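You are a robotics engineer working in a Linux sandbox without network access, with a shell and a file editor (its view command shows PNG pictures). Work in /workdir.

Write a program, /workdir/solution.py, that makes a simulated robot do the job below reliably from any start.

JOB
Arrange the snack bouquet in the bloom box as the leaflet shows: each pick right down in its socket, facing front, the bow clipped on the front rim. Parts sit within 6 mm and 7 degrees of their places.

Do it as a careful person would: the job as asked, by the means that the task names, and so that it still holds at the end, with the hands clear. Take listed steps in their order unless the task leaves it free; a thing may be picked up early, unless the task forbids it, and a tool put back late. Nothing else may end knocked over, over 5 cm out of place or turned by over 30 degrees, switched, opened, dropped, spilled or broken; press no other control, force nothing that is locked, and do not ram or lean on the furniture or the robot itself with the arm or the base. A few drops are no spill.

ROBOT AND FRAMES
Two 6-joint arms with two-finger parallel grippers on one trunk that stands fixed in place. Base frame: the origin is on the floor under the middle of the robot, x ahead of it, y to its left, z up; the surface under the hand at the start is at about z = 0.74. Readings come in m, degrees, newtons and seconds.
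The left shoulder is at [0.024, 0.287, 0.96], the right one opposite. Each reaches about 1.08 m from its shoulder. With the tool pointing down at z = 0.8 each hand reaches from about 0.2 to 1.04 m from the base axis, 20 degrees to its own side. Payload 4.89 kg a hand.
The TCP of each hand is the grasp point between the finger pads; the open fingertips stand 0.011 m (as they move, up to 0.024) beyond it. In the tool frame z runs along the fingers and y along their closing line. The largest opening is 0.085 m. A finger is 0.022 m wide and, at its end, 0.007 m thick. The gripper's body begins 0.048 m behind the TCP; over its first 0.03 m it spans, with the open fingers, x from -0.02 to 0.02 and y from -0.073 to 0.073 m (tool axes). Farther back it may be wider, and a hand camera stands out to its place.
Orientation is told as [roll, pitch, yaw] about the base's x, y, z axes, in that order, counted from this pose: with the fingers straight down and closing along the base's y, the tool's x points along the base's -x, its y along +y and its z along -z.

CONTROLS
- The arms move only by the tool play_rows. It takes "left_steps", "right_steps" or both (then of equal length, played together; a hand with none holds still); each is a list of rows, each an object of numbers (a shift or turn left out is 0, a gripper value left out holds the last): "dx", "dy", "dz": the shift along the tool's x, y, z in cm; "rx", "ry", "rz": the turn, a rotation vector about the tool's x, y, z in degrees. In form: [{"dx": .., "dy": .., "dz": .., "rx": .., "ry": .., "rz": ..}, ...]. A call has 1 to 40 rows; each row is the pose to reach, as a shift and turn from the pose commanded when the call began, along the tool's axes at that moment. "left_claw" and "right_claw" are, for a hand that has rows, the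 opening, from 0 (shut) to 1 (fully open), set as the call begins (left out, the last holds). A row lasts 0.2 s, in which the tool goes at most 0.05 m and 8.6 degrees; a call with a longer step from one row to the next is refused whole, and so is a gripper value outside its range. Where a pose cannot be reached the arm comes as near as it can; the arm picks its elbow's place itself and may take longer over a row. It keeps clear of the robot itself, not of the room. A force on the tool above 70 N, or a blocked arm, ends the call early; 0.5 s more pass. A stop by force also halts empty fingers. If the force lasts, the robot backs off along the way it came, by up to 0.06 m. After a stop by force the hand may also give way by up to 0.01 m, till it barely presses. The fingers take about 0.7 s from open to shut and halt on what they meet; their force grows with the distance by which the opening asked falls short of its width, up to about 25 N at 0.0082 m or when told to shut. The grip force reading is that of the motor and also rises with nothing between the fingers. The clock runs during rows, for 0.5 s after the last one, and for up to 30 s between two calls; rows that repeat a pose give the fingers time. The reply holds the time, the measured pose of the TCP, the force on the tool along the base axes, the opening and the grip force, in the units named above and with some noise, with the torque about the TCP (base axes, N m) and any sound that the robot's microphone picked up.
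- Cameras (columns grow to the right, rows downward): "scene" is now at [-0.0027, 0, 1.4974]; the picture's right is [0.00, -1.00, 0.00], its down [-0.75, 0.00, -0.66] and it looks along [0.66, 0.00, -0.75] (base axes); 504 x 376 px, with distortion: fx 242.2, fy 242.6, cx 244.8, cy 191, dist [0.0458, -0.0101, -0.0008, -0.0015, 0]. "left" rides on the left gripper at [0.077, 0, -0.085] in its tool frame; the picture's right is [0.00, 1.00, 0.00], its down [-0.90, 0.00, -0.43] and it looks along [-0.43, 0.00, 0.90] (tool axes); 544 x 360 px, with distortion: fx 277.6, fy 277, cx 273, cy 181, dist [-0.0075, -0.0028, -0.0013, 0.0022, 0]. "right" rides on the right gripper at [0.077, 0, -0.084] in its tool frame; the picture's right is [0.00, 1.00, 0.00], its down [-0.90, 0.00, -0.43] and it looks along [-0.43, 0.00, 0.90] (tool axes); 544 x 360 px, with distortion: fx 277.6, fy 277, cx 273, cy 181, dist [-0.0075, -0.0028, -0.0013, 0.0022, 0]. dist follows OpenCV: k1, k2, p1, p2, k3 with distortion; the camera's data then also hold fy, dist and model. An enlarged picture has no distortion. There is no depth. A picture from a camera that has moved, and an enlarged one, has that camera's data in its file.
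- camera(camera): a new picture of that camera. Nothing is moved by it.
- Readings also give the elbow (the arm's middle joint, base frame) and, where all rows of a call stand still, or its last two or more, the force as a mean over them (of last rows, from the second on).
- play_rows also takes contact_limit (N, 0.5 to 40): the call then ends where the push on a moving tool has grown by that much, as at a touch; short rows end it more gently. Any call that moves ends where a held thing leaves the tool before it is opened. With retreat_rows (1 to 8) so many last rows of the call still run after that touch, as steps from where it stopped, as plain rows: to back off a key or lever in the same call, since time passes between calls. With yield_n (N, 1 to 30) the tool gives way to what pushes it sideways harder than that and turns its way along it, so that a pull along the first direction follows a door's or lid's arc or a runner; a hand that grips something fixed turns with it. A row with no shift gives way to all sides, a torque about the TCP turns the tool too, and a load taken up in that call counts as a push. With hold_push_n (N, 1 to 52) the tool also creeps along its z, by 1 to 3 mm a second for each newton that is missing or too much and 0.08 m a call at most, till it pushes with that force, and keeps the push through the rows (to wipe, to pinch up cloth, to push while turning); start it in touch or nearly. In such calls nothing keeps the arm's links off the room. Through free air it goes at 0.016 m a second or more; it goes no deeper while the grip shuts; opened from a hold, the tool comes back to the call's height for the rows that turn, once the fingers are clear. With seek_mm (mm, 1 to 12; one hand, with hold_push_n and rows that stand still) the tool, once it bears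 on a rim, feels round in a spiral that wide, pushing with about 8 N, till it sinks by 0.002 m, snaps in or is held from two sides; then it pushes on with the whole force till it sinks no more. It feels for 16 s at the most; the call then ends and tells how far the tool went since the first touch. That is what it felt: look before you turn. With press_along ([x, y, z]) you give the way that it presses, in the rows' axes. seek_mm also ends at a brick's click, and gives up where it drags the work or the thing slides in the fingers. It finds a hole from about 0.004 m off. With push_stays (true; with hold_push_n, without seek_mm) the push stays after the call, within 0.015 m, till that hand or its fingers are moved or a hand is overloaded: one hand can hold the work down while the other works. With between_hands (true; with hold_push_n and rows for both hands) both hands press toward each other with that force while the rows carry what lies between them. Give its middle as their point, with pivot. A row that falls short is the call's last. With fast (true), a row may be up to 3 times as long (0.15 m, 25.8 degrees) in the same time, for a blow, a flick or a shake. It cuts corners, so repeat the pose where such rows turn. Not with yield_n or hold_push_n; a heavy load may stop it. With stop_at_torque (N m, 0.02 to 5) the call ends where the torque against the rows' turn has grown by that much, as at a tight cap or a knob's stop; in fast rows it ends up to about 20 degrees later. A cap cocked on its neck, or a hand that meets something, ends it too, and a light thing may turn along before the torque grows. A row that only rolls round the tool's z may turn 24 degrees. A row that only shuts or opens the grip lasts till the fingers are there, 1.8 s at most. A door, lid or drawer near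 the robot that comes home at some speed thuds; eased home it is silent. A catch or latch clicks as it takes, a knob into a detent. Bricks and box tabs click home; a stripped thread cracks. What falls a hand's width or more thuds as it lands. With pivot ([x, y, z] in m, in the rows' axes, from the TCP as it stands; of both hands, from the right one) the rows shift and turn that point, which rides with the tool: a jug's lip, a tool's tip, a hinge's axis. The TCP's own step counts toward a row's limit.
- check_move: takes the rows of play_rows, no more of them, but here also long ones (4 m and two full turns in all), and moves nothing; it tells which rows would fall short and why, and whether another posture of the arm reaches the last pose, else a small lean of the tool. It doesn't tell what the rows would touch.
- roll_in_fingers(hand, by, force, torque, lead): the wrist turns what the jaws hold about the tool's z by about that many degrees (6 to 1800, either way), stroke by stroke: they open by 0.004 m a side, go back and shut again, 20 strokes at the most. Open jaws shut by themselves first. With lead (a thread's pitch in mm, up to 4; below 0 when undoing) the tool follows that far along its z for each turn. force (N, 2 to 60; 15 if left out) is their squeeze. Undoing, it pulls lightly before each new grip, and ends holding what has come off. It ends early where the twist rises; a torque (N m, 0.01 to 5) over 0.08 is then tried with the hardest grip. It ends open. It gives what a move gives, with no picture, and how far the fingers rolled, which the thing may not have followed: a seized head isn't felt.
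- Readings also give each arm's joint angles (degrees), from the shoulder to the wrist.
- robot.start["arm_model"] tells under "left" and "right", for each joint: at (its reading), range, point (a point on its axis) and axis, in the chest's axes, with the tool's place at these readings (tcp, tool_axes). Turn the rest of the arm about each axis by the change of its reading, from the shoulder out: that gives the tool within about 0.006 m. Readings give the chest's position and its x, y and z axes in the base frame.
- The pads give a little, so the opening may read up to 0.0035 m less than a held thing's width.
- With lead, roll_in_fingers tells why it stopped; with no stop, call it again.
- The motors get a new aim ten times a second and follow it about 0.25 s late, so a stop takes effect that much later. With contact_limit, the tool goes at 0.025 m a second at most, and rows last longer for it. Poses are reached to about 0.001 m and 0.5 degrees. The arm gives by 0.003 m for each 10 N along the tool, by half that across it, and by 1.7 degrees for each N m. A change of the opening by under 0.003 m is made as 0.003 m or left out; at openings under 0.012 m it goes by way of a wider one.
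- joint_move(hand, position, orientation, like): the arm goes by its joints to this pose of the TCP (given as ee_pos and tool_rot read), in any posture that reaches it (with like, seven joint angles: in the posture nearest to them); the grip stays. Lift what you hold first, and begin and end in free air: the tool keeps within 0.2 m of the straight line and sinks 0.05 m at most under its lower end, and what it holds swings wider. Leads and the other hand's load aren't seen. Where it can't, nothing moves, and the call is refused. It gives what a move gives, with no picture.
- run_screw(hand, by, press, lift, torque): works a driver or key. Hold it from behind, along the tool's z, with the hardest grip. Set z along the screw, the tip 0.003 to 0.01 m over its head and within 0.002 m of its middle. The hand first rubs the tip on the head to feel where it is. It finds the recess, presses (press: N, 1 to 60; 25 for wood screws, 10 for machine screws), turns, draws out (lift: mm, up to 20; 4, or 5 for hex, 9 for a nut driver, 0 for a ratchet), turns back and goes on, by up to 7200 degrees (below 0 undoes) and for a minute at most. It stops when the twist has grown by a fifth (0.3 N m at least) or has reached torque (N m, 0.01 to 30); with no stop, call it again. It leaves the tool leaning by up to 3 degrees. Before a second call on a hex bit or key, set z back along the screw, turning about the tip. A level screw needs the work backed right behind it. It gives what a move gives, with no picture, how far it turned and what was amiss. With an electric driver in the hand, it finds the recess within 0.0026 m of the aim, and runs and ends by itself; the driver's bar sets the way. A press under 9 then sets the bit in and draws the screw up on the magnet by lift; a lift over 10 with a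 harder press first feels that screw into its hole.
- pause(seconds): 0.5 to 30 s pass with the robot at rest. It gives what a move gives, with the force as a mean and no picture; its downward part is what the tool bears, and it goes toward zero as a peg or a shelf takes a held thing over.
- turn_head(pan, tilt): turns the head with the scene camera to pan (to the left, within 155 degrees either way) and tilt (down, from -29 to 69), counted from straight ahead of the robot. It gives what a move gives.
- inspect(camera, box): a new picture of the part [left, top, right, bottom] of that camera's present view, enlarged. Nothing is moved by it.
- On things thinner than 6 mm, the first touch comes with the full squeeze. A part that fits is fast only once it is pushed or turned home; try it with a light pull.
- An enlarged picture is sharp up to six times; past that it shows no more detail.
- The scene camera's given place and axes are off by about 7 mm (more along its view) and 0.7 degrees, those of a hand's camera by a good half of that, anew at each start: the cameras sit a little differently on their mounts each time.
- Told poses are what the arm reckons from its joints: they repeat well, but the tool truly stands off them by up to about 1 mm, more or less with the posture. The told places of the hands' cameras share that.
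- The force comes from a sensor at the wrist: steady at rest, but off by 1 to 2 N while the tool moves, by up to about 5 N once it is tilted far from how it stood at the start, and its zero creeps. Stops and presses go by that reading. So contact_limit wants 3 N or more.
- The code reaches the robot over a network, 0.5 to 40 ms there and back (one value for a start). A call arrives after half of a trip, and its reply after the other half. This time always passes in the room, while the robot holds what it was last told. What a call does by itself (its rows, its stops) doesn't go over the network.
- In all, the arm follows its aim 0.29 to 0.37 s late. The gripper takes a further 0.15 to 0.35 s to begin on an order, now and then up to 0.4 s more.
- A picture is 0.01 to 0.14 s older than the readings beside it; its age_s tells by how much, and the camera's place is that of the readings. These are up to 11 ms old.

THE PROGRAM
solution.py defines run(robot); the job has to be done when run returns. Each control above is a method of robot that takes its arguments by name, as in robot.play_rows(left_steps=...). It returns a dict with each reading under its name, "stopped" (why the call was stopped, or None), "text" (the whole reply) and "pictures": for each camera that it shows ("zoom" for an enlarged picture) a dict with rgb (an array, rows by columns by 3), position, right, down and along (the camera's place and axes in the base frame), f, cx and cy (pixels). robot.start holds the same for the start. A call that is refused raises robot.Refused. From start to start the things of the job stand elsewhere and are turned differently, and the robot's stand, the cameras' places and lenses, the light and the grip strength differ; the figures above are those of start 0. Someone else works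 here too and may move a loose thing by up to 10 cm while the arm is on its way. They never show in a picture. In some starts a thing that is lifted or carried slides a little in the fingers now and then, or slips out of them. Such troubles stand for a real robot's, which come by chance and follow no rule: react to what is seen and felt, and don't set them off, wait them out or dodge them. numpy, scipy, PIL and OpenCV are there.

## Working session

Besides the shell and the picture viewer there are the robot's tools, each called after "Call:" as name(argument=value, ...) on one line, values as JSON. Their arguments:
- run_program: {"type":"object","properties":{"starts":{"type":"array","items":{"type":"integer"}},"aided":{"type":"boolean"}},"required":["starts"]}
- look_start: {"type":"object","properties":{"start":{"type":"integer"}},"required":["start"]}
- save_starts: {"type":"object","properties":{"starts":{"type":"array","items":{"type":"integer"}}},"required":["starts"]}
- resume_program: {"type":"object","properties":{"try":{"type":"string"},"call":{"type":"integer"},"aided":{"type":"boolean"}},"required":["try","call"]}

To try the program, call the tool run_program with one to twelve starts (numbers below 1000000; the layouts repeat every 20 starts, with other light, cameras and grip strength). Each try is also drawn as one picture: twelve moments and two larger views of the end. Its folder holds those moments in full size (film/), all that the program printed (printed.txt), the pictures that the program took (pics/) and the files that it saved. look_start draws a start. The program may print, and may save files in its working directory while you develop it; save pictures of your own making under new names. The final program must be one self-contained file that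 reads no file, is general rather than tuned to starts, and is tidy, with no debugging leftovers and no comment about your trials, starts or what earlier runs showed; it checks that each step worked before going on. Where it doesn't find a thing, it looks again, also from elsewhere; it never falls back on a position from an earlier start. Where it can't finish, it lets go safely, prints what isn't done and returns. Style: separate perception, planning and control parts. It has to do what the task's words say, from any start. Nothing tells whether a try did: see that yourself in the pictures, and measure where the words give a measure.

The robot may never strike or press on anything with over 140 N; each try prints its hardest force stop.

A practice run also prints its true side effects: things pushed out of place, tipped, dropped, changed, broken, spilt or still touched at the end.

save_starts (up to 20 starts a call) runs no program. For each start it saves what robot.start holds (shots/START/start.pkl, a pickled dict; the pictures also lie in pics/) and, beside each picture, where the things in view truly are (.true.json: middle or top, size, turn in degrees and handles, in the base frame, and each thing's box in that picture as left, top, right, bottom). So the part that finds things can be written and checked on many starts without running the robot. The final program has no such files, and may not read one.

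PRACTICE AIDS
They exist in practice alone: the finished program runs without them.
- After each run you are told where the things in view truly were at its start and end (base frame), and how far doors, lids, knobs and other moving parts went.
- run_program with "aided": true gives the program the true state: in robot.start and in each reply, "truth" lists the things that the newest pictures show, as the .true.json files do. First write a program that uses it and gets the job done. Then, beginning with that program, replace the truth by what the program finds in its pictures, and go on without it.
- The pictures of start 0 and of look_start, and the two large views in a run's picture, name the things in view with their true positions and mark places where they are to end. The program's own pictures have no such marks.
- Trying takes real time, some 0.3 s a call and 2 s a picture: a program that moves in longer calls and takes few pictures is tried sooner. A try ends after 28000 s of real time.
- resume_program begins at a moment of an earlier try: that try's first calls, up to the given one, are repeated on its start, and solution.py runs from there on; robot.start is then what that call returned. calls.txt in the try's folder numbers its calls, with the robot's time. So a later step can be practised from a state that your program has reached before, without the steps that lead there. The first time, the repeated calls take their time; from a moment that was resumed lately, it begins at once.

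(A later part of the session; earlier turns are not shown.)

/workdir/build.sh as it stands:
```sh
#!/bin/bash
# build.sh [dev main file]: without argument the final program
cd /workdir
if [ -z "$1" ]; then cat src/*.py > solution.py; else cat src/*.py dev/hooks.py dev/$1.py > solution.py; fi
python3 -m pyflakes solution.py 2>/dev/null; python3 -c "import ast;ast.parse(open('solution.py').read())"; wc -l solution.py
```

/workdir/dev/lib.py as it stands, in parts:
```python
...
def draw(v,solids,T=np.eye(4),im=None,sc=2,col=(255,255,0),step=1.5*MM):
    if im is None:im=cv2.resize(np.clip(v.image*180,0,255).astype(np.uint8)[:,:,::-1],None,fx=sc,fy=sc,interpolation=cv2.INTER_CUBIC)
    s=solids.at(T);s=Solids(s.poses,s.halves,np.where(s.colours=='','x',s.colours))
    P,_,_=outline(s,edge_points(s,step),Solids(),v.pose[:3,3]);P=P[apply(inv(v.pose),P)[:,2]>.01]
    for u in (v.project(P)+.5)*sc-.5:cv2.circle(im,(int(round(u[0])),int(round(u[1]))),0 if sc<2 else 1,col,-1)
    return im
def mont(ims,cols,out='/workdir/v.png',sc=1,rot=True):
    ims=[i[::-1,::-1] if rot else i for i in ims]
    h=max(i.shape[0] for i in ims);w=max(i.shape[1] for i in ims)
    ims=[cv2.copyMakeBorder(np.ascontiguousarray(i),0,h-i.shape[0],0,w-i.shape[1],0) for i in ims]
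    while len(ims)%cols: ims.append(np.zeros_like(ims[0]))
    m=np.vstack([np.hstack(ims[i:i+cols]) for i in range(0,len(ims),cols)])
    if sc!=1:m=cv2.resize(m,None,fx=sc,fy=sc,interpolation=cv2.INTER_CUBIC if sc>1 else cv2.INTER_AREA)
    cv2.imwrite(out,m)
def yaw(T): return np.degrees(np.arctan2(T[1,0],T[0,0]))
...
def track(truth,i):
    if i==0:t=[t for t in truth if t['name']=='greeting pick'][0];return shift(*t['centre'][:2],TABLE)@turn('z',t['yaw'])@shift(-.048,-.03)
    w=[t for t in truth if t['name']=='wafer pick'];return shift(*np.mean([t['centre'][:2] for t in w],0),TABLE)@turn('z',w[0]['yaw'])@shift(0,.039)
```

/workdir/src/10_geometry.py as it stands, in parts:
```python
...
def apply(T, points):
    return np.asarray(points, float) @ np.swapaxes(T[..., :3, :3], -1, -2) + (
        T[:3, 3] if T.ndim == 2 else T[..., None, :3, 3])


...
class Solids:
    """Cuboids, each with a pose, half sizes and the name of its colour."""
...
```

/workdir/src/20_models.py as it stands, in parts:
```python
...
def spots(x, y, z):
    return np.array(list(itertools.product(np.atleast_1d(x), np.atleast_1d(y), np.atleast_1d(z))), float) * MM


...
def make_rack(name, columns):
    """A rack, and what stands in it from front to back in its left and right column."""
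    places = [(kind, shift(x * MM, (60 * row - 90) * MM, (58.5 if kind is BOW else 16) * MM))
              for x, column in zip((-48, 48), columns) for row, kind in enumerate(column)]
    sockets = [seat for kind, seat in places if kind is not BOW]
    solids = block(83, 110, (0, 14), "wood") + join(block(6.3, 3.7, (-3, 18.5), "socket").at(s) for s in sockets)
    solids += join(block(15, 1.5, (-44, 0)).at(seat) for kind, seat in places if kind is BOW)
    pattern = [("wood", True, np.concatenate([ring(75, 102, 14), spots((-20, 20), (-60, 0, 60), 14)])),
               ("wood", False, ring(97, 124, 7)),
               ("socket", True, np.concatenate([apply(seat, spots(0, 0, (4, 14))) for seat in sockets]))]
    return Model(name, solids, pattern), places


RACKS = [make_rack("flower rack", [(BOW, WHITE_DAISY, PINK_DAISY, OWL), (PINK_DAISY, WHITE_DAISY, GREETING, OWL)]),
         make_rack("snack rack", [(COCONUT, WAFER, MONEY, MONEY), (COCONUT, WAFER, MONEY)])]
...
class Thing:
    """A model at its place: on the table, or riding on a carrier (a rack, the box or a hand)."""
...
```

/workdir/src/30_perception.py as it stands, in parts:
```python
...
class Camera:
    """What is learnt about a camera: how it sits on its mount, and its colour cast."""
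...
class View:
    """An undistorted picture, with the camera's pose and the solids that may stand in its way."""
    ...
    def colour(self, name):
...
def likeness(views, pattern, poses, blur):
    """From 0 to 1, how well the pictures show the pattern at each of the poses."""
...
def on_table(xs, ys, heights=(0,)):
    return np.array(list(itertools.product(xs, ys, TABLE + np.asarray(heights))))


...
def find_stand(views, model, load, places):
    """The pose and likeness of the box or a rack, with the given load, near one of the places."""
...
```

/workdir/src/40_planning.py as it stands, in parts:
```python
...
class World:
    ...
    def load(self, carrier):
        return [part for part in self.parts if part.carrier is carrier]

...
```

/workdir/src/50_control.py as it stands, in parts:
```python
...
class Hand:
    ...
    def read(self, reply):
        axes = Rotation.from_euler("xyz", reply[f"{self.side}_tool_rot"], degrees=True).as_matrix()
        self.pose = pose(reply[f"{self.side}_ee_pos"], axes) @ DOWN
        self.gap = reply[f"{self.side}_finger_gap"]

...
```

```bash
cd /workdir && cat src/40_planning.py src/50_control.py
```

```text
# ======================================================================================
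# Planning
# ======================================================================================

UP = np.array([0, 0, 1.0])
TABLETOP = block((0, 1500), 1500, (640, 740))
TRUNK = block((-250, 130), 330, (700, 1100)) + block((-120, 70), 110, (1100, 1600))
HOVER = SOCKET_DEPTH + 0.011
LIFT = 0.048
LEVERS = np.radians([0.8, 0.8, 0.7, 0.5, 0.5, 0.15])  # about how far a degree of each joint moves things


class Trouble(Exception):
    """A step could not be done as planned."""


class World:
    """All that is known of the table."""

    def __init__(self, hands):
        self.hands, self.box, self.racks, self.parts = hands, None, [], []
        self.clutter = block((450, 1500), 1500, (740, 1010))
        self.bare = []      # places on the table
        self.missing = []   # (kind, where it was last)

    def other(self, hand):
        return self.hands[hand is self.hands[0]]

    def load(self, carrier):
        return [part for part in self.parts if part.carrier is carrier]

    def things(self, *without):
        """Solids of the things and arms, but for those named and what these carry."""
        things = [thing for thing in [self.box] + self.racks + self.parts if thing and thing.carrier not in without]
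        return join(each.solids() for each in things + self.hands if each not in without)

    def mover(self, hand, gap, *without, load=Solids(), more=Solids()):
        fixed = self.things(hand, *without) + self.clutter + TABLETOP + TRUNK + more
        return Mover(hand.arm, gripper(gap) + load, fixed)

    def carrier(self, hand, *without):
        """The mover for a hand as it is, with what it holds."""
        load = join(part.model.solids.at(part.local) for part in self.load(hand))
        return self.mover(hand, hand.gap, *without, load=load)


class Mover:
    """An arm with its tool among solids that stand still."""

    def __init__(self, arm, tool, fixed):
        self.arm, self.fixed = arm, fixed
        self.body = arm.links[1:] + tool
        self.frame = np.minimum(np.arange(1, len(self.body) + 1), 4)

    def room(self, q, limit):
        poses = self.arm.frames(q)[:, self.frame] @ self.body.poses
        return np.concatenate([gaps(part, self.body.halves, self.fixed, limit)
                               for part in np.array_split(poses, 1 + len(poses) // 40)])

    def strain(self, tools, least, ample=0.02):
        """How awkward each series of tool poses is; inf if out of reach, or with less room than the least."""
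        q = self.arm.joints(tools)
        fine = self.arm.allows(q).all(1)
        cost = np.full(len(tools), np.inf)
        if fine.any():
            q, tools = q[fine], tools[fine]
            room = self.room(q.reshape(-1, 6), ample).reshape(q.shape[:2]).min(1)
            awkward = 2 * (1 + tools[..., 2, 2]) + ramp(q[..., 2], 40, 14) ** 2 + ramp(np.abs(q[..., 5]), 150, 170) / 2
            cost[fine] = np.where(room < least, np.inf, 3 * (1 - room / ample) ** 2 + awkward.max(1))
        return cost

    def stopovers(self, start, goal):
        """Postures to try between two tool poses: next to either of them, and anywhere between."""
        tools = []
        for T in (start, goal):
            ways = np.vstack([np.zeros(3), T[:3, 0], -T[:3, 0], T[:3, 1], -T[:3, 1], (-1, 0, 0)]) * (1, 1, 0)
            tools += [pose(way * far + UP * high) @ T for way in ways for far in (0.05, 0.12) for high in (0.02, 0.1, 0.2)]
        q = self.arm.joints(np.array([start, goal]))
        blends = self.arm.tool(q[0] + RANDOM.uniform(-0.1, 1.1, (120, 1)) * (q[1] - q[0]))
        blends[:, :3, 3] += RANDOM.uniform((-0.2, -0.15, -0.03), (0.04, 0.15, 0.2), (120, 3))
        q = self.arm.joints(np.concatenate([tools, blends]))
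        return np.unique(q[self.arm.allows(q)], axis=0)

    def route(self, start, goal, slope):
        """Postures from one tool pose to another. The room asked for grows with the distance from both."""
        ends = np.array([start, goal])
        nodes = self.arm.joints(ends)
        if not np.isfinite(nodes).all():
            return None
        spare = self.room(nodes, 0.03)

        def clear(q):
            far = np.linalg.norm(self.arm.tool(q)[:, None, :3, 3] - ends[:, :3, 3], axis=2)
            return self.room(q, 0.03) > np.minimum(spare + slope * far, 0.012 + 0.12 * slope).min(1) - 0.002

        def passable(a, b):
            count = int(np.linalg.norm((b - a) * LEVERS) / 0.008) + 2
            return all(clear(np.linspace(a, b, n)).all() for n in (8, count))

        if passable(*nodes):
            return nodes
        more = self.stopovers(start, goal)
        nodes = np.vstack([nodes, more[clear(more)]])
        cost, proven = np.linalg.norm((nodes[:, None] - nodes) * LEVERS, axis=2) ** 1.2 + 0.06, set()
        for _ in range(400):
            length, before = dijkstra(cost, indices=1, return_predecessors=True)
            if np.isinf(length[0]):
                break
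            path = [0]
            while path[-1] != 1:
                path.append(before[path[-1]])
            for a, b in zip(path, path[1:]):
                if (a, b) not in proven and not passable(nodes[a], nodes[b]):
                    cost[a, b] = cost[b, a] = np.inf
                    break
                proven.add((a, b))
            else:
                return nodes[path]
        return None


def backed_off(tools, up, distance):
    """Tool poses drawn back from a part: as nearly along up as the pads can slide."""
    closing = tools[..., :3, 1]
    away = tools.copy()
    away[..., :3, 3] += distance * unit(up - (closing @ up)[..., None] * closing)
    return away


def sights(target, headings, tilts, distances):
    """Tool poses whose camera has the target in the part of its picture that the fingers leave free."""
    aim = np.radians(17)
    aims = CAMERA[:3, 3] + np.outer(distances, (-np.sin(aim), 0, np.cos(aim)))
    turns = turn("z", headings)[:, None] @ turn("y", np.degrees(aim) - np.array(tilts)) @ DOWN
    return (pose(target) @ turns[:, :, None] @ placed(-aims)).reshape(-1, 4, 4)


def viewpoints(mover, points, screen, count, tilts, distances, axis=UP, first=None):
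    """Tool poses from which the camera sees the points past the screen, from different sides of the axis."""
    tools = sights(points.mean(0), np.arange(0, 360, 15), tilts, distances)
    cost = mover.strain(tools[:, None], 0.02, 0.04) / 2
    eyes = (tools @ CAMERA)[:, :3, 3]
    for k in np.flatnonzero(np.isfinite(cost)):
        hidden = screen.hide(eyes[k], points).mean()
        cost[k] += 6 * hidden if hidden < 0.8 else np.inf
    sides, chosen = unit(np.cross(eyes - points.mean(0), axis)), []
    while len(chosen) < count and np.isfinite(cost.min()):
        k = np.argmin(cost + (0 if chosen or first is None else 30 * (sides @ first) ** 2))
        chosen.append(tools[k])
        alike = sides @ sides[k]
        cost += np.where(alike > 0.9, np.inf, 3 * alike ** 2 if count < 3 else 1.5 * alike)
    return sorted(chosen, key=lambda T: mover.arm.joints(T)[5])


def top_grips(kind):
    """Tool poses in a part's frame that take it from above, and how little each is liked."""
    if kind is BOW:  # across its loops, with the fingers in front of the box's wall
        options = [(turn("y", roll) @ turn("x", lean) @ shift(y=-0.011) @ turn("z", 90), (lean / 45) ** 2 + abs(roll) / 9)
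                   for lean in range(0, 57, 7) for roll in range(-18, 19, 6)]
    else:
        options = [(turn("y", lean) @ shift(z=-0.0125), (lean / 36) ** 2) for lean in range(-36, 37, 12)]
    grips = [pose(kind.hold) @ T @ turn("z", side) @ DOWN @ shift(z=-fingertip(kind.thickness))
             for T, _ in options for side in (0, 180)]
    return np.array(grips), np.repeat([cost for _, cost in options], 2)


def strain_at(world, hand, part, place, grips):
    """The strain of taking the part up from a place, or of setting it there, with each grip."""
    mover = world.mover(hand, part.model.opening, part, world.other(hand))
    tools = np.stack([backed_off(place @ grips, place[:3, 2], d) for d in np.linspace(0, LIFT, 5)], 1)
    return mover.strain(tools, 0.001, 0.012)


def plan_fetch(world, part, seat):
    """The hand and the grip that take a part from its rack to its seat in the box."""
    grips, dislike = top_grips(part.model)
    costs = np.array([dislike + strain_at(world, hand, part, part.pose, grips)
                      + strain_at(world, hand, part, world.box.pose @ seat, grips)
                      + 2 * np.linalg.norm((hand.arm.base - part.pose)[:2, 3]) for hand in world.hands])
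    if np.isinf(costs.min()):
        raise Trouble(f"no grip takes the {part.model.name} to its place")
    side, k = np.unravel_index(costs.argmin(), costs.shape)
    return world.hands[side], grips[k]


def gauge_views(world, hand, kind, tool, place):
    """Two poses from which the other hand's camera sees a part at a place, held by the hand at the tool pose."""
    helper, holder = world.other(hand), hand.solids(tool)
    mover = world.mover(helper, helper.gap, hand, more=holder + kind.solids.at(place))
    return viewpoints(mover, apply(place, kind.foot), holder + kind.solids.only("").at(place), 2, (45, 60),
                      (0.23, 0.27), place[:3, 2], place[:3, 0] if kind is BOW else None)


def plan_station(world, hand, part, goal):
    """A tool pose over bare table, on the way to the goal, where the other hand can look at the held part."""
    points = np.concatenate([world.bare + UP * height for height in (0.09, 0.17)])
    places = placed(points, turn("z", np.arange(0, 360, 30)))
    tools = places @ inv(part.local)
    detour = sum(np.linalg.norm((hand.arm.joints(tools) - hand.arm.joints(T)) * LEVERS, axis=1) for T in (hand.pose, goal))
    rank = np.repeat(np.tile(np.arange(len(world.bare)), 2), 12)
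    cost = (world.carrier(hand, world.other(hand)).strain(tools[:, None], 0.025, 0.05) + np.nan_to_num(detour)
            + 0.1 * rank + 5 * places[:, 2, 3])
    for k in np.argsort(cost)[:40]:
        if np.isfinite(cost[k]) and len(gauge_views(world, hand, part.model, tools[k], places[k])) == 2:
            return tools[k]
    raise Trouble(f"no room to look at the {part.model.name} in the hand")


def plan_pinch(world, hand, part):
    """Ways to pinch a lying pick from above by its stick or its packet: (cost, grip, opening), the best first."""
    kind, up = part.model, np.sign(part.pose[2, 1])
    holds = [(0.008, 0.0, np.arange(0.014, kind.bare - 0.0105, 0.006), (0.006, 0.003, 0.0008), 1.0)]
    if kind.thickness > 0.01:
        holds.append((2 * kind.solids.halves[-1, 0], -0.007, kind.bare + np.array([0.02, 0.034]), (0.005, 0.002), 0.0))
    facing = pose(axes=np.array([[0, up, 0], [0, 0, -up], [-1, 0, 0]]))
    ground = TABLETOP + join(rack.solids().only("wood") for rack in world.racks)
    rest = world.things(hand, world.other(hand), part) + world.clutter
    rest, ways = rest[rest.colours != "wood"], []
    for (width, y, heights, depths, base), spare in itertools.product(holds, (0.014, 0.008)):
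        options = list(itertools.product(heights, depths, (0, -15, 15, -30, 30), (0, 180)))
        grips = np.array([shift(0, y - up * depth, z) @ facing @ turn("y", lean) @ turn("z", side)
                          @ shift(z=-fingertip(width)) for z, depth, lean, side in options])
        tools = np.stack([backed_off(part.pose @ grips, UP, d) for d in (0, 0.01, 0.025, LIFT)], 1)
        cost = (Mover(hand.arm, gripper(width + spare), rest).strain(tools, 0.0005, 0.008)
                + [base + abs(lean) / 30 + 0.002 / depth + 10 * abs(z - 0.03) + 0.008 / spare for z, depth, lean, _ in options])
        cost[np.isinf(Mover(hand.arm, gripper(width), ground).strain(tools[:, :1], 0.0003))] = np.inf
        ways += [(c, grip, width + spare) for c, grip in zip(cost, grips) if np.isfinite(c)]
    return sorted(ways, key=lambda way: way[0])


def plan_meeting(world, giver, kind, pinch, grips, costs):
    """Where the giver offers a pinched pick to the other hand: (cost, the pick's pose, the taker's grip)."""
    taker, best = world.other(giver), (np.inf, None, None)
    turns = turn("z", np.arange(0, 360, 30))[:, None] @ turn("x", np.array([-60, -45, -30, 30, 45, 60])) @ pose(-kind.hold)
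    places = placed(np.concatenate([world.bare[:4] + UP * height for height in (0.17, 0.25)]), turns.reshape(-1, 4, 4))
    giving = world.mover(giver, 0.01, taker, load=kind.solids.at(inv(pinch)))
    offer = giving.strain((places @ pinch)[:, None], 0.025, 0.05) + 5 * (places[:, 2, 3] - TABLE)
    lean = 2 * (1 - places[:, 2, 2]) - 1.5 * places[:, 1, 2] * taker.arm.sign
    for k in np.argsort(offer + lean)[:16]:
        if np.isfinite(offer[k]):
            taking = world.mover(taker, kind.opening, giver, more=giver.solids(places[k] @ pinch, 0.02))
            tools = np.stack([backed_off(places[k] @ grips, places[k, :3, 2], d) for d in (0, 0.03, 0.06)], 1)
            total = offer[k] + costs + taking.strain(tools, 0.004, 0.02)
            if total.min() < best[0] and len(gauge_views(world, giver, kind, places[k] @ pinch, places[k])) == 2:
                best = total.min(), places[k], grips[total.argmin()]
    return best


def box_grips(world, hand, part, seat):
    """The grips with which the hand can set the part in its seat, and their costs."""
    grips, dislike = top_grips(part.model)
    costs = dislike + strain_at(world, hand, part, world.box.pose @ seat, grips)
    return grips[np.isfinite(costs)], costs[np.isfinite(costs)]


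def plan_rescue(world, part, seat):
    """For a lying pick: the hand that pinches it for the other one, its grip and its opening."""
    plans = []
    for giver in world.hands:
        grips, costs = box_grips(world, world.other(giver), part, seat)
        for cost, pinch, opening in plan_pinch(world, giver, part)[:6] if len(grips) else []:
            meeting = plan_meeting(world, giver, part.model, pinch, grips, costs)[0]
            if np.isfinite(meeting):
                plans.append((cost + meeting, giver, pinch, opening))
                break
    if not plans:
        raise Trouble(f"no way to pick up the {part.model.name} where it lies")
    return min(plans, key=lambda plan: plan[0])[1:]


# ======================================================================================
# Control
# ======================================================================================

ROW_KEYS = "dx", "dy", "dz", "rx", "ry", "rz"
TOUCH = 4.0


class Dropped(Trouble):
    """The held part has left the fingers."""


class Eye(Camera):
    """A camera of the robot."""

    def __init__(self, robot, name):
        super().__init__()
        self.robot, self.name = robot, name
        picture = robot.start["pictures"][name]
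        self.f, self.centre = picture["f"], np.array([picture["cx"], picture["cy"]])
        self.size = np.array(picture["rgb"].shape[1::-1])
        self.balanced(picture["rgb"])

    def view(self, directions, known, slack=0.4 * MM):
        """An enlarged picture that takes in the directions, which are given in the camera's frame."""
        pixels = np.clip(self.f * directions[:, :2] / np.maximum(directions[:, 2:], 0.01) + self.centre, 0, self.size)
        size = self.size * np.clip((np.ptp(pixels, axis=0) / self.size).max(), 0.2, 1)
        corner = np.clip((pixels.min(0) + pixels.max(0) - size) / 2, 0, self.size - size)
        reply = self.robot.inspect(camera=self.name, box=[int(round(v)) for v in (*corner, *corner + size)])
        return View(reply["pictures"]["zoom"], self, known, slack)


class Hand:
    """One arm with its gripper and camera."""

    def __init__(self, robot, side):
        self.robot, self.side, self.arm, self.eye = robot, side, Arm(side), Eye(robot, side)
        self.home = shift(0.4, 0.62 * self.arm.sign, 1.12) @ DOWN
        self.read(robot.start)

    def read(self, reply):
        axes = Rotation.from_euler("xyz", reply[f"{self.side}_tool_rot"], degrees=True).as_matrix()
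        self.pose = pose(reply[f"{self.side}_ee_pos"], axes) @ DOWN
        self.gap = reply[f"{self.side}_finger_gap"]

    def solids(self, tool=None, gap=None):
        tool = self.pose if tool is None else tool
        links = self.arm.links.at(self.arm.frames(np.nan_to_num(self.arm.joints(tool)))[:4])
        return links + gripper(self.gap if gap is None else gap).at(tool)

    def view(self, points, margin, known, slack=0.4 * MM):
        local = apply(inv(self.pose @ CAMERA @ self.eye.mount), points)
        return self.eye.view((local[:, None] + CORNERS * (margin, margin, 0)).reshape(-1, 3), known, slack)

    def play(self, tools, **options):
        """Go through the tool poses, a row for each; True if a touch has ended the move."""
        for start in range(0, len(tools), 39):
            steps = untwist(inv(self.pose) @ tools[start:start + 39]) * np.repeat((100, 180 / np.pi), 3)
            rows = [dict(zip(ROW_KEYS, step)) for step in steps.tolist()]
            reply = self.robot.play_rows(**{f"{self.side}_steps": rows + rows[-1:]}, **options)
            self.read(reply)
            why = reply["stopped"]
            if why and "as much as was asked" in why:
                return True
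            if why:
                raise Trouble(why)
        return False

    def fingers(self, gap):
        self.play(np.repeat(self.pose[None], 3, 0), **{f"{self.side}_claw": min(gap / FULL_GAP, 1.0)})

    def swing(self, q, pace):
        """Go straight in the joints, easing off and on."""
        start = self.arm.joints(self.pose)
        tools = self.arm.tool(np.linspace(start, q, 41))
        length, angle = apart(tools[:-1], tools[1:])
        rows = 40 * max(length.max() / 0.028, angle.max() / 5) / pace
        calls = int(rows // 36) + 1
        ease = (1 - np.cos(np.linspace(0, np.pi, int(rows / calls) + 4)[1:])) / 2
        for call in range(calls):
            self.play(self.arm.tool(start + np.outer(call + ease, q - start) / calls))

    def line(self, tool):
        self.play(between(self.pose, tool))

    def feel(self, tool, step, force=TOUCH):
        """Go straight and slowly; True if a touch has ended the move."""
        return self.play(between(self.pose, tool, step), contact_limit=force)

    def settle(self, tool):
        """Take out what is left of the error at a pose."""
        for _ in range(2):
            distance, angle = apart(self.pose, tool)
            if distance > 0.3 * MM or angle > 0.12:
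                self.line(tool)


class Job:
    def __init__(self, robot):
        self.robot, self.head = robot, Eye(robot, "scene")
        self.hands = [Hand(robot, "left"), Hand(robot, "right")]
        self.world = World(self.hands)
        self.surfaces = []

    # ---- moving ----

    def move(self, hand, tool):
        """Take the hand to a pose, round all that is known."""
        other = self.world.other(hand)
        for slope in (0.15, 0.05, 0.0):
            route = self.world.carrier(hand).route(hand.pose, tool, slope)
            if route is not None:
                break
            if not self.world.load(other) and tool is not hand.home:
                self.rest(other)
        else:
            raise Trouble(f"no free way for the {hand.side} hand")
        for q in route[1:]:
            hand.swing(q, 0.7 if self.world.load(hand) else 1.0)
        if apart(hand.pose, tool)[0] > 0.005:
            raise Trouble(f"the {hand.side} hand did not get where it was sent")

    def rest(self, hand):
        if apart(hand.pose, hand.home)[0] > 0.01:
            self.move(hand, hand.home)

    def arms(self):
        return join(hand.solids() for hand in self.hands).grown(0.0015)

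    def nearest_hand(self, place):
        free = [hand for hand in self.hands if not self.world.load(hand)]
        return min(free, key=lambda hand: np.linalg.norm(hand.arm.base[:2, 3] - place[:2]))

    # ---- looking ----

    def look_round(self, hand, points, margin, known, count, tilts, distances):
        """Pictures of the points from several sides."""
        world = self.world
        if not world.load(world.other(hand)):
            self.rest(world.other(hand))
        if hand.gap < 0.08:
            hand.fingers(FULL_GAP)
        views = []
        for tool in viewpoints(world.carrier(hand), points, known + world.clutter, count, tilts, distances):
            self.move(hand, tool)
            views.append(hand.view(points, margin, known + self.arms()))
        if len(views) < 2:
            raise Trouble("no place to look from")
        return views

    def overview(self, pan, tilt):
        self.robot.turn_head(pan=pan, tilt=tilt)
        return self.head.view(CORNERS[1::2] * (0.6, 0.4, 1), self.arms())

    def find_stands(self):
        """Where the box and the racks stand, roughly."""
        world, places = self.world, on_table(np.arange(0.3, 1.1, 0.008), np.arange(-0.7, 0.7, 0.008))
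        stands = [Thing(BOX, np.eye(4))] + [Thing(model, np.eye(4)) for model, _ in RACKS]
        parts = [Thing(kind, seat, rack) for rack, (_, seats) in zip(stands[1:], RACKS) for kind, seat in seats]
        wanted = list(stands)
        for pan, tilt in ((0, 50), (22, 50), (-22, 50), (0, 40), (0, 62)):
            view = self.overview(pan, tilt)
            if not len(world.bare):
                world.bare = bare_places([view])
            for stand in list(wanted):
                stand.local, score = find_stand([view], stand.model, [p for p in parts if p.carrier is stand], places)
                if score > 0.1:
                    wanted.remove(stand)
            if not wanted:
                world.box, world.racks, world.parts = stands[0], stands[1:], parts
                return
        raise Trouble(f"the {wanted[0].model.name} is not to be seen")

    def scan(self, rack):
        """Three pictures a little apart, for what else stands round the rack and the box."""
        hand, behind = self.nearest_hand(rack.pose[:3, 3]), rack.pose[:3, 1]
        target = (rack.pose + self.world.box.pose)[:3, 3] / 2 + 0.1 * behind + 0.12 * UP
        heading = np.degrees(np.arctan2(behind[1], behind[0]))
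        tools = sights(target, heading + np.array([0, -20, 20]), (45, 35), (0.5, 0.56))
        tools = tools[:, None] @ CAMERA @ placed(np.array([(0, 0, 0), (0.04, 0, 0), (0, -0.04, 0)])) @ inv(CAMERA)
        cost = self.world.carrier(hand).strain(tools, 0.02, 0.04) + 0.1 * np.arange(len(tools))
        views = []
        for tool in tools[cost.argmin()]:
            self.move(hand, tool)
            views.append(hand.eye.view(CORNERS[1::2], self.arms()))
        self.surfaces.append((views[0], surface_points(views)))
        self.rest(hand)

    def map_clutter(self, tolerance):
        points = np.concatenate([apply(view.pose, local) for view, local in self.surfaces])
        points = points[points[:, 2] > TABLE + 0.035]
        self.world.clutter = columns_under(points[self.world.things(*self.hands).distance(points) > tolerance])

    def calibrate(self, hand):
        """How the hand's camera sits on its mount, and where the box stands, from all round the box."""
        box = self.world.box
        for _ in range(2):
            views = self.look_round(hand, apply(box.pose, ring(95, 56, 60)), 0.03,
                                    self.world.things(box, *self.hands), 6, (10, 25, 40), (0.24, 0.3, 0.36))
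            guess, _ = find_stand(views, BOX, [], around(box.pose[:3, 3], 0.12, 0.008))
            found = fit(views, BOX.solids, guess, spread_of(0.01, 3) * LEVEL, 0.008, spread_of(0.005, 0.4))
            box.local = found.pose
            if found.share > 0.55:
                hand.eye.mount = hand.eye.mount @ found.mount
                return
        raise Trouble("the box does not look as it should")

    def take_stock(self, rack):
        """Where a rack stands, which of its parts are in it, and where the others lie."""
        world, hand = self.world, self.nearest_hand(rack.pose[:3, 3])
        views = self.look_round(hand, apply(rack.pose, ring(83, 110, 30)), 0.1, Solids(), 3, (25, 40), (0.36, 0.42))
        self.locate(rack, views, 0.04)
        parts = world.load(rack)
        shown = [presence(views, part, world.things(*self.hands)) for part in parts]
        for part, share in zip(parts, shown):
            if share < 0.25:
                self.lose(part, rack.pose[:3, 3])
        self.find_missing(views, rack.pose[:3, 3], 0.22)

    def locate(self, stand, views, radius):
        """Set the pose of the box or a rack from pictures; with a radius, it is first searched for that far."""
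        load, guess = self.world.load(stand), stand.pose
        if radius:
            guess, _ = find_stand(views, stand.model, load, around(guess[:3, 3], radius, 0.008))
        solids = stand.model.solids + join(part.model.solids.at(part.local) for part in load).grown(0.002).blank()
        found = fit(views, solids, guess, spread_of(0.003, 1) * LEVEL, 0.004 if radius else 0.002)
        if found.share < 0.4 or found.count < 25:
            raise Trouble(f"the {stand.model.name} is not where it was")
        stand.local = found.pose

    def lose(self, part, place):
        self.world.parts.remove(part)
        self.world.missing.append((part.model, place))

    def find_missing(self, views, place, radius):
        """Search the pictures for the picks that were last near the place."""
        world = self.world
        for entry in [entry for entry in world.missing if np.linalg.norm((entry[1] - place)[:2]) < radius]:
            standing = world.things(*self.hands)
            masked = [view.masked(standing[standing.colours != "wood"].grown(0.002)) for view in views]
            found, score = find_lying(masked, entry[0], place, radius)
            if score > 0.15:
                world.missing = [other for other in world.missing if other is not entry]
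                world.parts.append(Thing(entry[0], found))

    def survey(self):
        for hand in self.hands:
            self.rest(hand)
        self.find_stands()
        for rack in self.world.racks:
            self.scan(rack)
        self.map_clutter(0.04)
        for hand in self.hands:
            self.calibrate(hand)
        for rack in self.world.racks:
            self.take_stock(rack)
        self.map_clutter(0.02)
```

```bash
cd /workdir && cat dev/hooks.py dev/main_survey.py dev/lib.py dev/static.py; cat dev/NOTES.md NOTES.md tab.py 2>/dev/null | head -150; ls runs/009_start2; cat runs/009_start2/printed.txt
```

```text
# ---------------- development hooks (not part of the final program) ----------------
import pickle, time, traceback, zlib
np.set_printoptions(precision=2, suppress=True, linewidth=170)
LOG = {'n': 0, 'truth': None, 'depth': 0, 't': 0, 'views': [], 'moves': []}
def _yaw(T): return np.degrees(np.arctan2(T[1, 0], T[0, 0]))
def _p(*a): print('%6.0f' % LOG['t'], ' ' * LOG['depth'], *a)
class Spy:
    def __init__(s, r): s.r = r; s.start = r.start; LOG['truth'] = r.start.get('truth'); s.calls = 0
    def __getattr__(s, name):
        f = getattr(s.r, name)
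        def g(**k):
            o = f(**k); s.calls += 1; LOG['t'] = o.get('time', LOG['t']); LOG['last'] = o
            if o.get('truth'): LOG['truth'] = o['truth']
            if o.get('stopped'): _p('STOP call', s.calls, o['stopped'][:150])
            for key in o:
                if 'sound' in key or 'heard' in key: _p('SOUND', o[key])
            return o
        return g
_view_init = View.__init__
def _vi(s, picture, camera, known, slack=0.4 * MM):
    _view_init(s, picture, camera, known, slack); LOG['n'] += 1; s.id = LOG['n']
    d = {k: v for k, v in picture.items() if k != 'rgb'}; d['png'] = cv2.imencode('.png', picture['rgb'])[1].tobytes()
    pickle.dump(dict(pic=d, cam=camera.name, mount=camera.mount, casts=list(camera.casts), known=(known.poses.astype('f4'), known.halves.astype('f4'), known.colours), slack=slack, truth=LOG['truth'], t=LOG['t'],
                     hands={h.side: (h.pose, h.gap) for h in JOB.hands}, world=_world()), open('v%03d.pk' % s.id, 'wb'))
View.__init__ = _vi
def _name(c): return None if c is None else c.side if isinstance(c, Hand) else c.model.name
def _world():
    W = JOB.world
    return dict(things=[(t.model.name, t.local, _name(t.carrier)) for t in [W.box] + W.racks + W.parts if t], bare=W.bare, missing=[(k.name, p) for k, p in W.missing])
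def _short(x):
    if isinstance(x, (Thing,)): return x.model.name
    if isinstance(x, Model): return x.name
    if isinstance(x, Hand): return x.side
    if isinstance(x, list) and x and isinstance(x[0], View): return 'v%d-%d' % (x[0].id, x[-1].id)
    if isinstance(x, Fit): return 'Fit(%s %.1f sh %.2f n %d%s)' % (x.pose[:3, 3] * 1000, _yaw(x.pose), x.share, x.count, ' mount %s' % (untwist(x.mount) * 1000) if abs(untwist(x.mount)).max() > 0 else '')
    if isinstance(x, np.ndarray) and x.shape == (4, 4): return '<%s %.0f>' % ((x[:3, 3] * 1000).round(0), _yaw(x))
    if isinstance(x, (float, np.floating)): return '%.3f' % x
    if isinstance(x, bool): return str(x)
    if isinstance(x, tuple): return '(' + ' '.join(filter(None, map(_short, x))) + ')'
    return ''
def _wrap(f, nest):
    def g(*a, **k):
        head = f.__name__ + ' ' + ' '.join(filter(None, (_short(x) for x in a if not isinstance(x, (np.ndarray, float, tuple)))))
        if nest: _p(head); LOG['depth'] += 1
        t = time.process_time()
        try: r = f(*a, **k)
        except Exception as e:
            _p('EXC in', f.__name__, type(e).__name__, str(e)[:150])
            if not isinstance(e, Trouble) and not hasattr(e, 'seen'): e.seen = 1; traceback.print_exc()
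            raise
        finally: LOG['depth'] -= nest
        if not nest: _p(head, '->', _short(r), '[%.0fs]' % (time.process_time() - t) if time.process_time() - t > 3 else '')
        return r
    g.__name__ = f.__name__
    return g
for _n in 'fit find_stand find_lying presence plan_fetch plan_rescue plan_station'.split(): globals()[_n] = _wrap(globals()[_n], 0)
for _n in [n for n, f in vars(Job).items() if callable(f) and n not in ('__init__', 'move', 'rest', 'arms', 'nearest_hand', 'look_round', 'overview', 'locate', 'map_clutter')]: setattr(Job, _n, _wrap(getattr(Job, _n), 1))
_job_init = Job.__init__
def _ji(s, robot):
    global JOB
    JOB = s; _job_init(s, robot)
Job.__init__ = _ji
_route = Mover.route
def _r(s, a, b, slope):
    t = time.process_time(); r = _route(s, a, b, slope); t = time.process_time() - t
    if r is None or t > 2 or len(r) > 4: _p('route', None if r is None else len(r), slope, '%.1fs' % t, s.room(np.nan_to_num(s.arm.joints(np.array([a, b]))), .03) * 1000)
    return r
Mover.route = _r
def _dump():
    c = JOB.world.clutter; pickle.dump(dict(world=_world(), clutter=(c.poses, c.halves), mounts={h.side: h.eye.mount for h in JOB.hands}), open('end.pk', 'wb'))
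def run(robot):
    job = Job(Spy(robot))
    try: job.survey()
    except Exception: pass
    _dump()
    T = LOG['truth0'] = robot.start.get('truth'); pickle.dump(T, open('truth.pk', 'wb'))
    print('end', LOG['t'], len(job.world.clutter), [(p.model.name, (p.pose @ (0, 0, .045, 1))[:3].round(3).tolist()) for p in job.world.parts if p.carrier is None], job.world.missing)
import glob,pickle,time,sys
_src=''.join(open(f).read() for f in sorted(glob.glob('/workdir/src/*.py')))
open('/tmp/_all.py','w').write(_src)
exec(compile(_src,'/tmp/_all.py','exec'))
np.set_printoptions(precision=2,suppress=True,linewidth=170)
def rpy(p,r): return pose(p,Rotation.from_euler('xyz',r,degrees=True).as_matrix())@DOWN
def ld(f,cam=None,known=None):
    p=pickle.load(open(f,'rb'));k=Solids() if known is None else known
    if 'ee' in p:k=k+gripper(p['gap']).grown(.001).at(rpy(p['ee'],p['rot']))
    v=View(p,cam or Camera(),k);v.raw=p;return v
def draw(v,solids,T=np.eye(4),im=None,sc=2,col=(255,255,0),step=1.5*MM):
    if im is None:im=cv2.resize(np.clip(v.image*180,0,255).astype(np.uint8)[:,:,::-1],None,fx=sc,fy=sc,interpolation=cv2.INTER_CUBIC)
    s=solids.at(T);s=Solids(s.poses,s.halves,np.where(s.colours=='','x',s.colours))
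    P,_,_=outline(s,edge_points(s,step),Solids(),v.pose[:3,3]);P=P[apply(inv(v.pose),P)[:,2]>.01]
    for u in (v.project(P)+.5)*sc-.5:cv2.circle(im,(int(round(u[0])),int(round(u[1]))),0 if sc<2 else 1,col,-1)
    return im
def mont(ims,cols,out='/workdir/v.png',sc=1,rot=True):
    ims=[i[::-1,::-1] if rot else i for i in ims]
    h=max(i.shape[0] for i in ims);w=max(i.shape[1] for i in ims)
    ims=[cv2.copyMakeBorder(np.ascontiguousarray(i),0,h-i.shape[0],0,w-i.shape[1],0) for i in ims]
    while len(ims)%cols: ims.append(np.zeros_like(ims[0]))
    m=np.vstack([np.hstack(ims[i:i+cols]) for i in range(0,len(ims),cols)])
    if sc!=1:m=cv2.resize(m,None,fx=sc,fy=sc,interpolation=cv2.INTER_CUBIC if sc>1 else cv2.INTER_AREA)
    cv2.imwrite(out,m)
def yaw(T): return np.degrees(np.arctan2(T[1,0],T[0,0]))
def tbox(truth):
    t=[t for t in truth if t['name']=='bloom box'][0];return shift(*t['centre'][:2],TABLE)@turn('z',t['yaw'])
def track(truth,i):
    if i==0:t=[t for t in truth if t['name']=='greeting pick'][0];return shift(*t['centre'][:2],TABLE)@turn('z',t['yaw'])@shift(-.048,-.03)
    w=[t for t in truth if t['name']=='wafer pick'];return shift(*np.mean([t['centre'][:2] for t in w],0),TABLE)@turn('z',w[0]['yaw'])@shift(0,.039)
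import sys,json;sys.path.insert(0,'/workdir/dev')
from lib import *
import lib
class H:
    def __init__(s,side):s.side=side;s.arm=Arm(side);s.gap=.085;s.pose=shift(.32,.62*s.arm.sign,1.15)@DOWN
    def solids(s):
        F=s.arm.frames(s.arm.joints(s.pose));return s.arm.links.at(F[:4])+gripper(s.gap).at(s.pose)
def truth(s):
    T={}
    for c in ['scene','left','right']:
        for t in json.load(open(f'/workdir/shots/{s}/pics/000_{c}.true.json'))['things']:T[(t['name'],tuple(t['centre']))]=t
    return list(T.values())
def mkworld(s):
    tr=truth(s);W=World([H('left'),H('right')]);W.clutter=Solids();W.box=Thing(BOX,tbox(tr))
    for i,(M,pl) in enumerate(RACKS):
        R=Thing(M,track(tr,i));W.racks.append(R);W.parts+=[Thing(k,p,R) for k,p in pl]
    return W
if __name__=='__main__':
  for s in range(20):
    W=mkworld(s);out=[];t=time.time()
    for step in LEAFLET:
        for kind,seat in step:
            res=[]
            for p in [p for p in W.parts if p.model is kind and p.carrier is not W.box]:
                try:
                    h,g=plan_fetch(W,p,seat);res.append((p,h,g))
                except Trouble:pass
            if res:
                p,h,g=res[0];z=g[:3,2];out.append('%s%+03d'%(h.side[0],np.degrees(np.arcsin(z[0])))+('/%d'%np.degrees(np.arcsin(z[1])) if kind is BOW else ''))
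            else:out.append('XXXX');p=[p for p in W.parts if p.model is kind and p.carrier is not W.box][0]
            p.carrier,p.local=W.box,seat
    print('%2d'%s,W.box.pose[:2,3],'%4d'%yaw(W.box.pose),' '.join(out),round(time.time()-t,1))
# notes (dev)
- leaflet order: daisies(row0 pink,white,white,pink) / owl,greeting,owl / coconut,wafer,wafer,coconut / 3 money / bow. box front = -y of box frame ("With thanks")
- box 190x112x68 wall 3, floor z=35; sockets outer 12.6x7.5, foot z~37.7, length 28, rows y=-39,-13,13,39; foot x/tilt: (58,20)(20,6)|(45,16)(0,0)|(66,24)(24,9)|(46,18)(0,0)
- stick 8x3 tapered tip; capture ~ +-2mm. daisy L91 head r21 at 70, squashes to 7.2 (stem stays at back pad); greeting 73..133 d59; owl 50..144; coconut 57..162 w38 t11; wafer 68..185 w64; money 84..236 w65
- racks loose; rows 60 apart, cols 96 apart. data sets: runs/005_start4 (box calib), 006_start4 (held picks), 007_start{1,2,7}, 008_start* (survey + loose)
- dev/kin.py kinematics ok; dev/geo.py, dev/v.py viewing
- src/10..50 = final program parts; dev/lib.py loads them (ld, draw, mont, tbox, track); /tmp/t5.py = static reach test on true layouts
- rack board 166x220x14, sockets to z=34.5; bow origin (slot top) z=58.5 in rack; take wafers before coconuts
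import json,pickle,sys
for s in range(20):
    T={}
    for c in ['scene','left','right']:
        for t in json.load(open(f'shots/{s}/pics/000_{c}.true.json'))['things']:
            T[(t['name'],tuple(t['centre']))]=t
    st=pickle.load(open(f'shots/{s}/start.pkl','rb'))
    print('start',s,len(T),st['head pan, tilt'],st['left_ee_pos'],st['right_ee_pos'])
    for k,t in sorted(T.items()):
        print('   ',t['name'],t['centre'],t['yaw'],t['tilt'], t['size'] if s==1 else '', [x for x in t if x not in('name','centre','size','yaw','tilt','foot_top_z','box')] or '')
calls.txt
end.pk
film
film.png
pics
printed.txt
solution.py
truth.pk
v001.pk
v002.pk
v003.pk
v004.pk
v005.pk
     0  survey 
    11   find_stands 
    12    find_stand v1-1 bloom box -> (<[567. -35. 740.] -61> 0.528) 
    12    find_stand v1-1 flower rack -> (<[ 668. -272.  740.] -101> 0.036) 
    12    find_stand v1-1 snack rack -> (<[533. 181. 740.] -85> 0.017) 
    15    find_stand v2-2 flower rack -> (<[ 660. -268.  740.] -105> 0.031) 
    15    find_stand v2-2 snack rack -> (<[531. 184. 740.] -86> 0.019) 
    18    find_stand v3-3 flower rack -> (<[ 667. -276.  740.] -101> 0.039) 
    18    find_stand v3-3 snack rack -> (<[531. 177. 740.] -85> 0.045) 
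    20    find_stand v4-4 flower rack -> (<[ 668. -275.  740.] -103> 0.058) 
    20    find_stand v4-4 snack rack -> (<[535. 180. 740.] -85> 0.025) 
    22    find_stand v5-5 flower rack -> (<[ 664. -268.  740.] -102> 0.055) 
    22    find_stand v5-5 snack rack -> (<[528. 182. 740.] -86> 0.026) 
    22    EXC in find_stands Trouble the flower rack is not to be seen
    22   EXC in survey Trouble the flower rack is not to be seen
end 22.2 1 [] []
```

```bash
cd /workdir && cat >> dev/lib.py <<'E'
_CAMS={}
def lv(run,n,cam=None):
    """view n of a run folder"""
    d=pickle.load(open(f'{rdir(run)}/v{n:03d}.pk','rb'));p=dict(d['pic']);p['rgb']=cv2.imdecode(np.frombuffer(p['png'],np.uint8),1)
    c=cam or Camera()
    if cam is None: c.mount=d['mount']
    c.casts=list(d['casts'][:-1]);v=View(p,c,Solids(*d['known']),d['slack']);v.raw=d;v.id=n;return v
def rdir(run): return run if '/' in str(run) else sorted(glob.glob(f'/workdir/runs/{run}*'))[0]
def groups(views,pattern,T,blur): return [(n,w,round(float(likeness(views,[(n,w,p)],T[None],blur)[0]),2)) for n,w,p in pattern]
E
cat > /tmp/a.py <<'E'
import sys;sys.path.insert(0,'/workdir/dev')
from lib import *
v=lv('009',1);tr=v.raw['truth'];print(v.image.shape,v.f)
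im=None
for i,(M,pl) in enumerate(RACKS):
    T=track(tr,i);print(T[:3,3],yaw(T));im=draw(v,M.solids,T,im,sc=2)
    P=[Thing(k,s) for k,s in pl]
    G,sc=find_stand([v],M,P,on_table(np.arange(0.3, 1.1, 0.008), np.arange(-0.7, 0.7, 0.008)))
    pattern = M.pattern + [(part.model.face, True, apply(part.local, part.model.head)) for part in P if part.model.face in ("clip", "yellow")][:2]
    print(groups([v],pattern,G,.001),sc)
ims=[im]+[cv2.resize((np.dstack([v.colour('socket'),v.colour('clip')+v.colour('yellow'),v.colour('wood')]).clip(0,1)*255).astype(np.uint8),None,fx=2,fy=2)]
mont(ims,1,rot=False,sc=.7)
E
python3 /tmp/a.py
```

```text
(376, 504, 3) 426.0
[ 0.65 -0.28  0.74] -104.0
[('wood', True, 0.7), ('wood', False, 0.93), ('socket', True, 0.07), ('clip', True, 0.78)] 0.03615356168936052
[0.53 0.17 0.74] -86.0
[('wood', True, 0.59), ('wood', False, 0.97), ('socket', True, 0.08), ('yellow', True, 0.61), ('yellow', True, 0.6)] 0.016480922653894187
```

View /workdir/v.png

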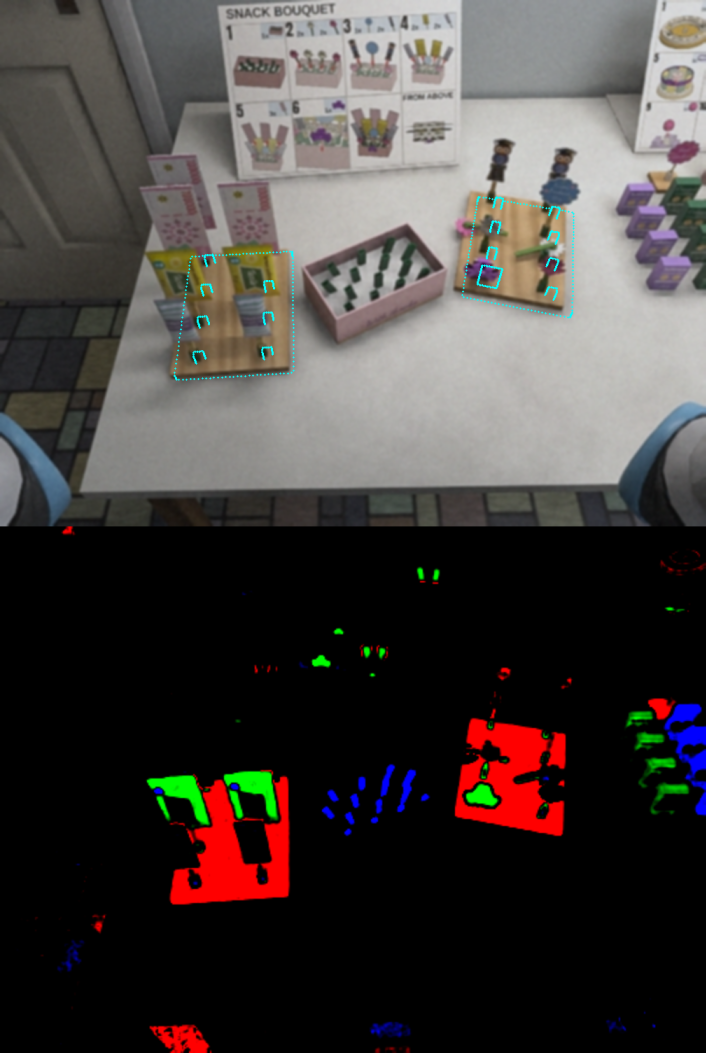

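```bash
cd /workdir && python3 - <<'E'
s=open('src/20_models.py').read()
s=s.replace('''("socket", True, np.concatenate([apply(seat, spots(0, 0, (4, 14))) for seat in sockets]))]''','''("wood", False, np.concatenate([apply(seat, spots(0, 0, (4, 14))) for seat in sockets]))]''')
open('src/20_models.py','w').write(s)
E
python3 /tmp/a.py; ./build.sh main_survey
```

```text
(376, 504, 3) 426.0
[ 0.65 -0.28  0.74] -104.0
[('wood', True, 0.74), ('wood', False, 0.96), ('wood', False, 0.96), ('clip', True, 0.86)] 0.59242105994997
[0.53 0.17 0.74] -86.0
[('wood', True, 0.6), ('wood', False, 0.97), ('wood', False, 0.96), ('yellow', True, 0.62), ('yellow', True, 0.61)] 0.2114975766060414
1342 solution.py
```

Call:
run_program(starts=[2], aided=true)

```text
start 2: the program ran to its end; ended at 175 s after 64 calls; force stops 0; side effects: none; picture: runs/010_start2/film.png
truly, at the start (base frame, m): bloom box middle [0.561, -0.045, 0.774], turned -62.0 degrees; pink daisy pick middle [0.545, -0.305, 0.801], turned -104.0 degrees; white daisy pick middle [0.627, -0.227, 0.801], turned -104.0 degrees; white daisy pick middle [0.629, -0.319, 0.762], turned 17.0 degrees; pink daisy pick middle [0.677, -0.23, 0.762], turned 158.0 degrees; owl pick middle [0.749, -0.258, 0.828], turned -104.0 degrees; greeting pick middle [0.667, -0.336, 0.823], turned -104.0 degrees; owl pick middle [0.725, -0.351, 0.828], turned -104.0 degrees; coconut pick middle [0.429, 0.215, 0.837], turned -86.0 degrees; wafer pick middle [0.489, 0.218, 0.848], turned -86.0 degrees; wafer pick middle [0.495, 0.123, 0.848], turned -86.0 degrees; coconut pick middle [0.435, 0.119, 0.837], turned -86.0 degrees; money pick middle [0.553, 0.222, 0.874], turned -86.0 degrees; money pick middle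 [0.559, 0.126, 0.874], turned -86.0 degrees; money pick middle [0.613, 0.226, 0.874], turned -86.0 degrees; clip-on bow middle [0.571, -0.212, 0.786], turned -104.0 degrees
truly, at the end (base frame, m): bloom box middle [0.561, -0.045, 0.774], turned -62.0 degrees; pink daisy pick middle [0.545, -0.305, 0.801], turned -104.0 degrees; white daisy pick middle [0.627, -0.227, 0.801], turned -104.0 degrees; white daisy pick middle [0.629, -0.319, 0.762], turned 17.0 degrees; pink daisy pick middle [0.677, -0.23, 0.762], turned 158.0 degrees; owl pick middle [0.749, -0.258, 0.828], turned -104.0 degrees; greeting pick middle [0.667, -0.336, 0.823], turned -104.0 degrees; owl pick middle [0.725, -0.351, 0.828], turned -104.0 degrees; coconut pick middle [0.429, 0.215, 0.837], turned -86.0 degrees; wafer pick middle [0.489, 0.218, 0.848], turned -86.0 degrees; wafer pick middle [0.495, 0.123, 0.848], turned -86.0 degrees; coconut pick middle [0.435, 0.119, 0.837], turned -86.0 degrees; money pick middle [0.553, 0.222, 0.874], turned -86.0 degrees; money pick middle [0.559, 0.126, 0.874], turned -86.0 degrees; money pick middle [0.613, 0.226, 0.874], turned -86.0 degrees; clip-on bow middle [0.571, -0.212, 0.786], turned -104.0 degrees
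     0  survey 
    11   find_stands 
    12    find_stand v1-1 bloom box -> (<[566. -35. 740.] -61> 0.531) 
    12    find_stand v1-1 flower rack -> (<[ 663. -272.  740.] -104> 0.591) 
    12    find_stand v1-1 snack rack -> (<[532. 182. 740.] -86> 0.211) 
    12   scan flower rack
    31   scan snack rack
    49   calibrate left
    49    route 5 0.15 0.1s [30. 30.]
    79    find_stand v8-13 bloom box -> (<[562. -42. 740.] -62> 0.146) [3s]
    79    fit v8-13 -> Fit([560.61 -44.93 740.  ] -62.0 sh 0.88 n 3370 mount [-1.2  -5.62 -5.54  4.76  4.36  2.  ]) 
    79   calibrate right
   122    find_stand v14-19 bloom box -> (<[561. -46. 740.] -61> 0.330) [3s]
   122    fit v14-19 -> Fit([560.8  -44.75 740.  ] -61.7 sh 0.86 n 3226 mount [-1.11 -2.29  0.89  9.16 -0.99 -0.05]) 
   122   take_stock flower rack
   147    find_stand v20-22 flower rack -> (<[ 649. -285.  740.] -104> 0.466) 
   147    fit v20-22 -> Fit([ 651.55 -284.19  740.  ] -104.3 sh 0.42 n 206) 
   147    presence v20-22 bow -> 0.500 
   147    presence v20-22 white daisy -> 0.657 
   147    presence v20-22 pink daisy -> 0.574 
   147    presence v20-22 owl -> 0.598 
   147    presence v20-22 pink daisy -> 0.536 
   147    presence v20-22 white daisy -> 0.432 
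   147    presence v20-22 greeting -> 0.739 
   147    presence v20-22 owl -> 0.678 
   147    find_missing v20-22
   147   take_stock snack rack
   175    find_stand v23-25 snack rack -> (<[526. 170. 740.] -87> 0.132) 
   175    fit v23-25 -> Fit([530.1  170.78 740.  ] -86.7 sh 0.51 n 175) 
   175    presence v23-25 coconut -> 0.875 
   175    presence v23-25 wafer -> 0.833 
   175    presence v23-25 money -> 0.716 
   175    presence v23-25 money -> 0.587 
   175    presence v23-25 coconut -> 0.929 
   175    presence v23-25 wafer -> 0.455 
   175    presence v23-25 money -> 0.701 
   175    find_missing v23-25
end 175.4 387 [] []
```

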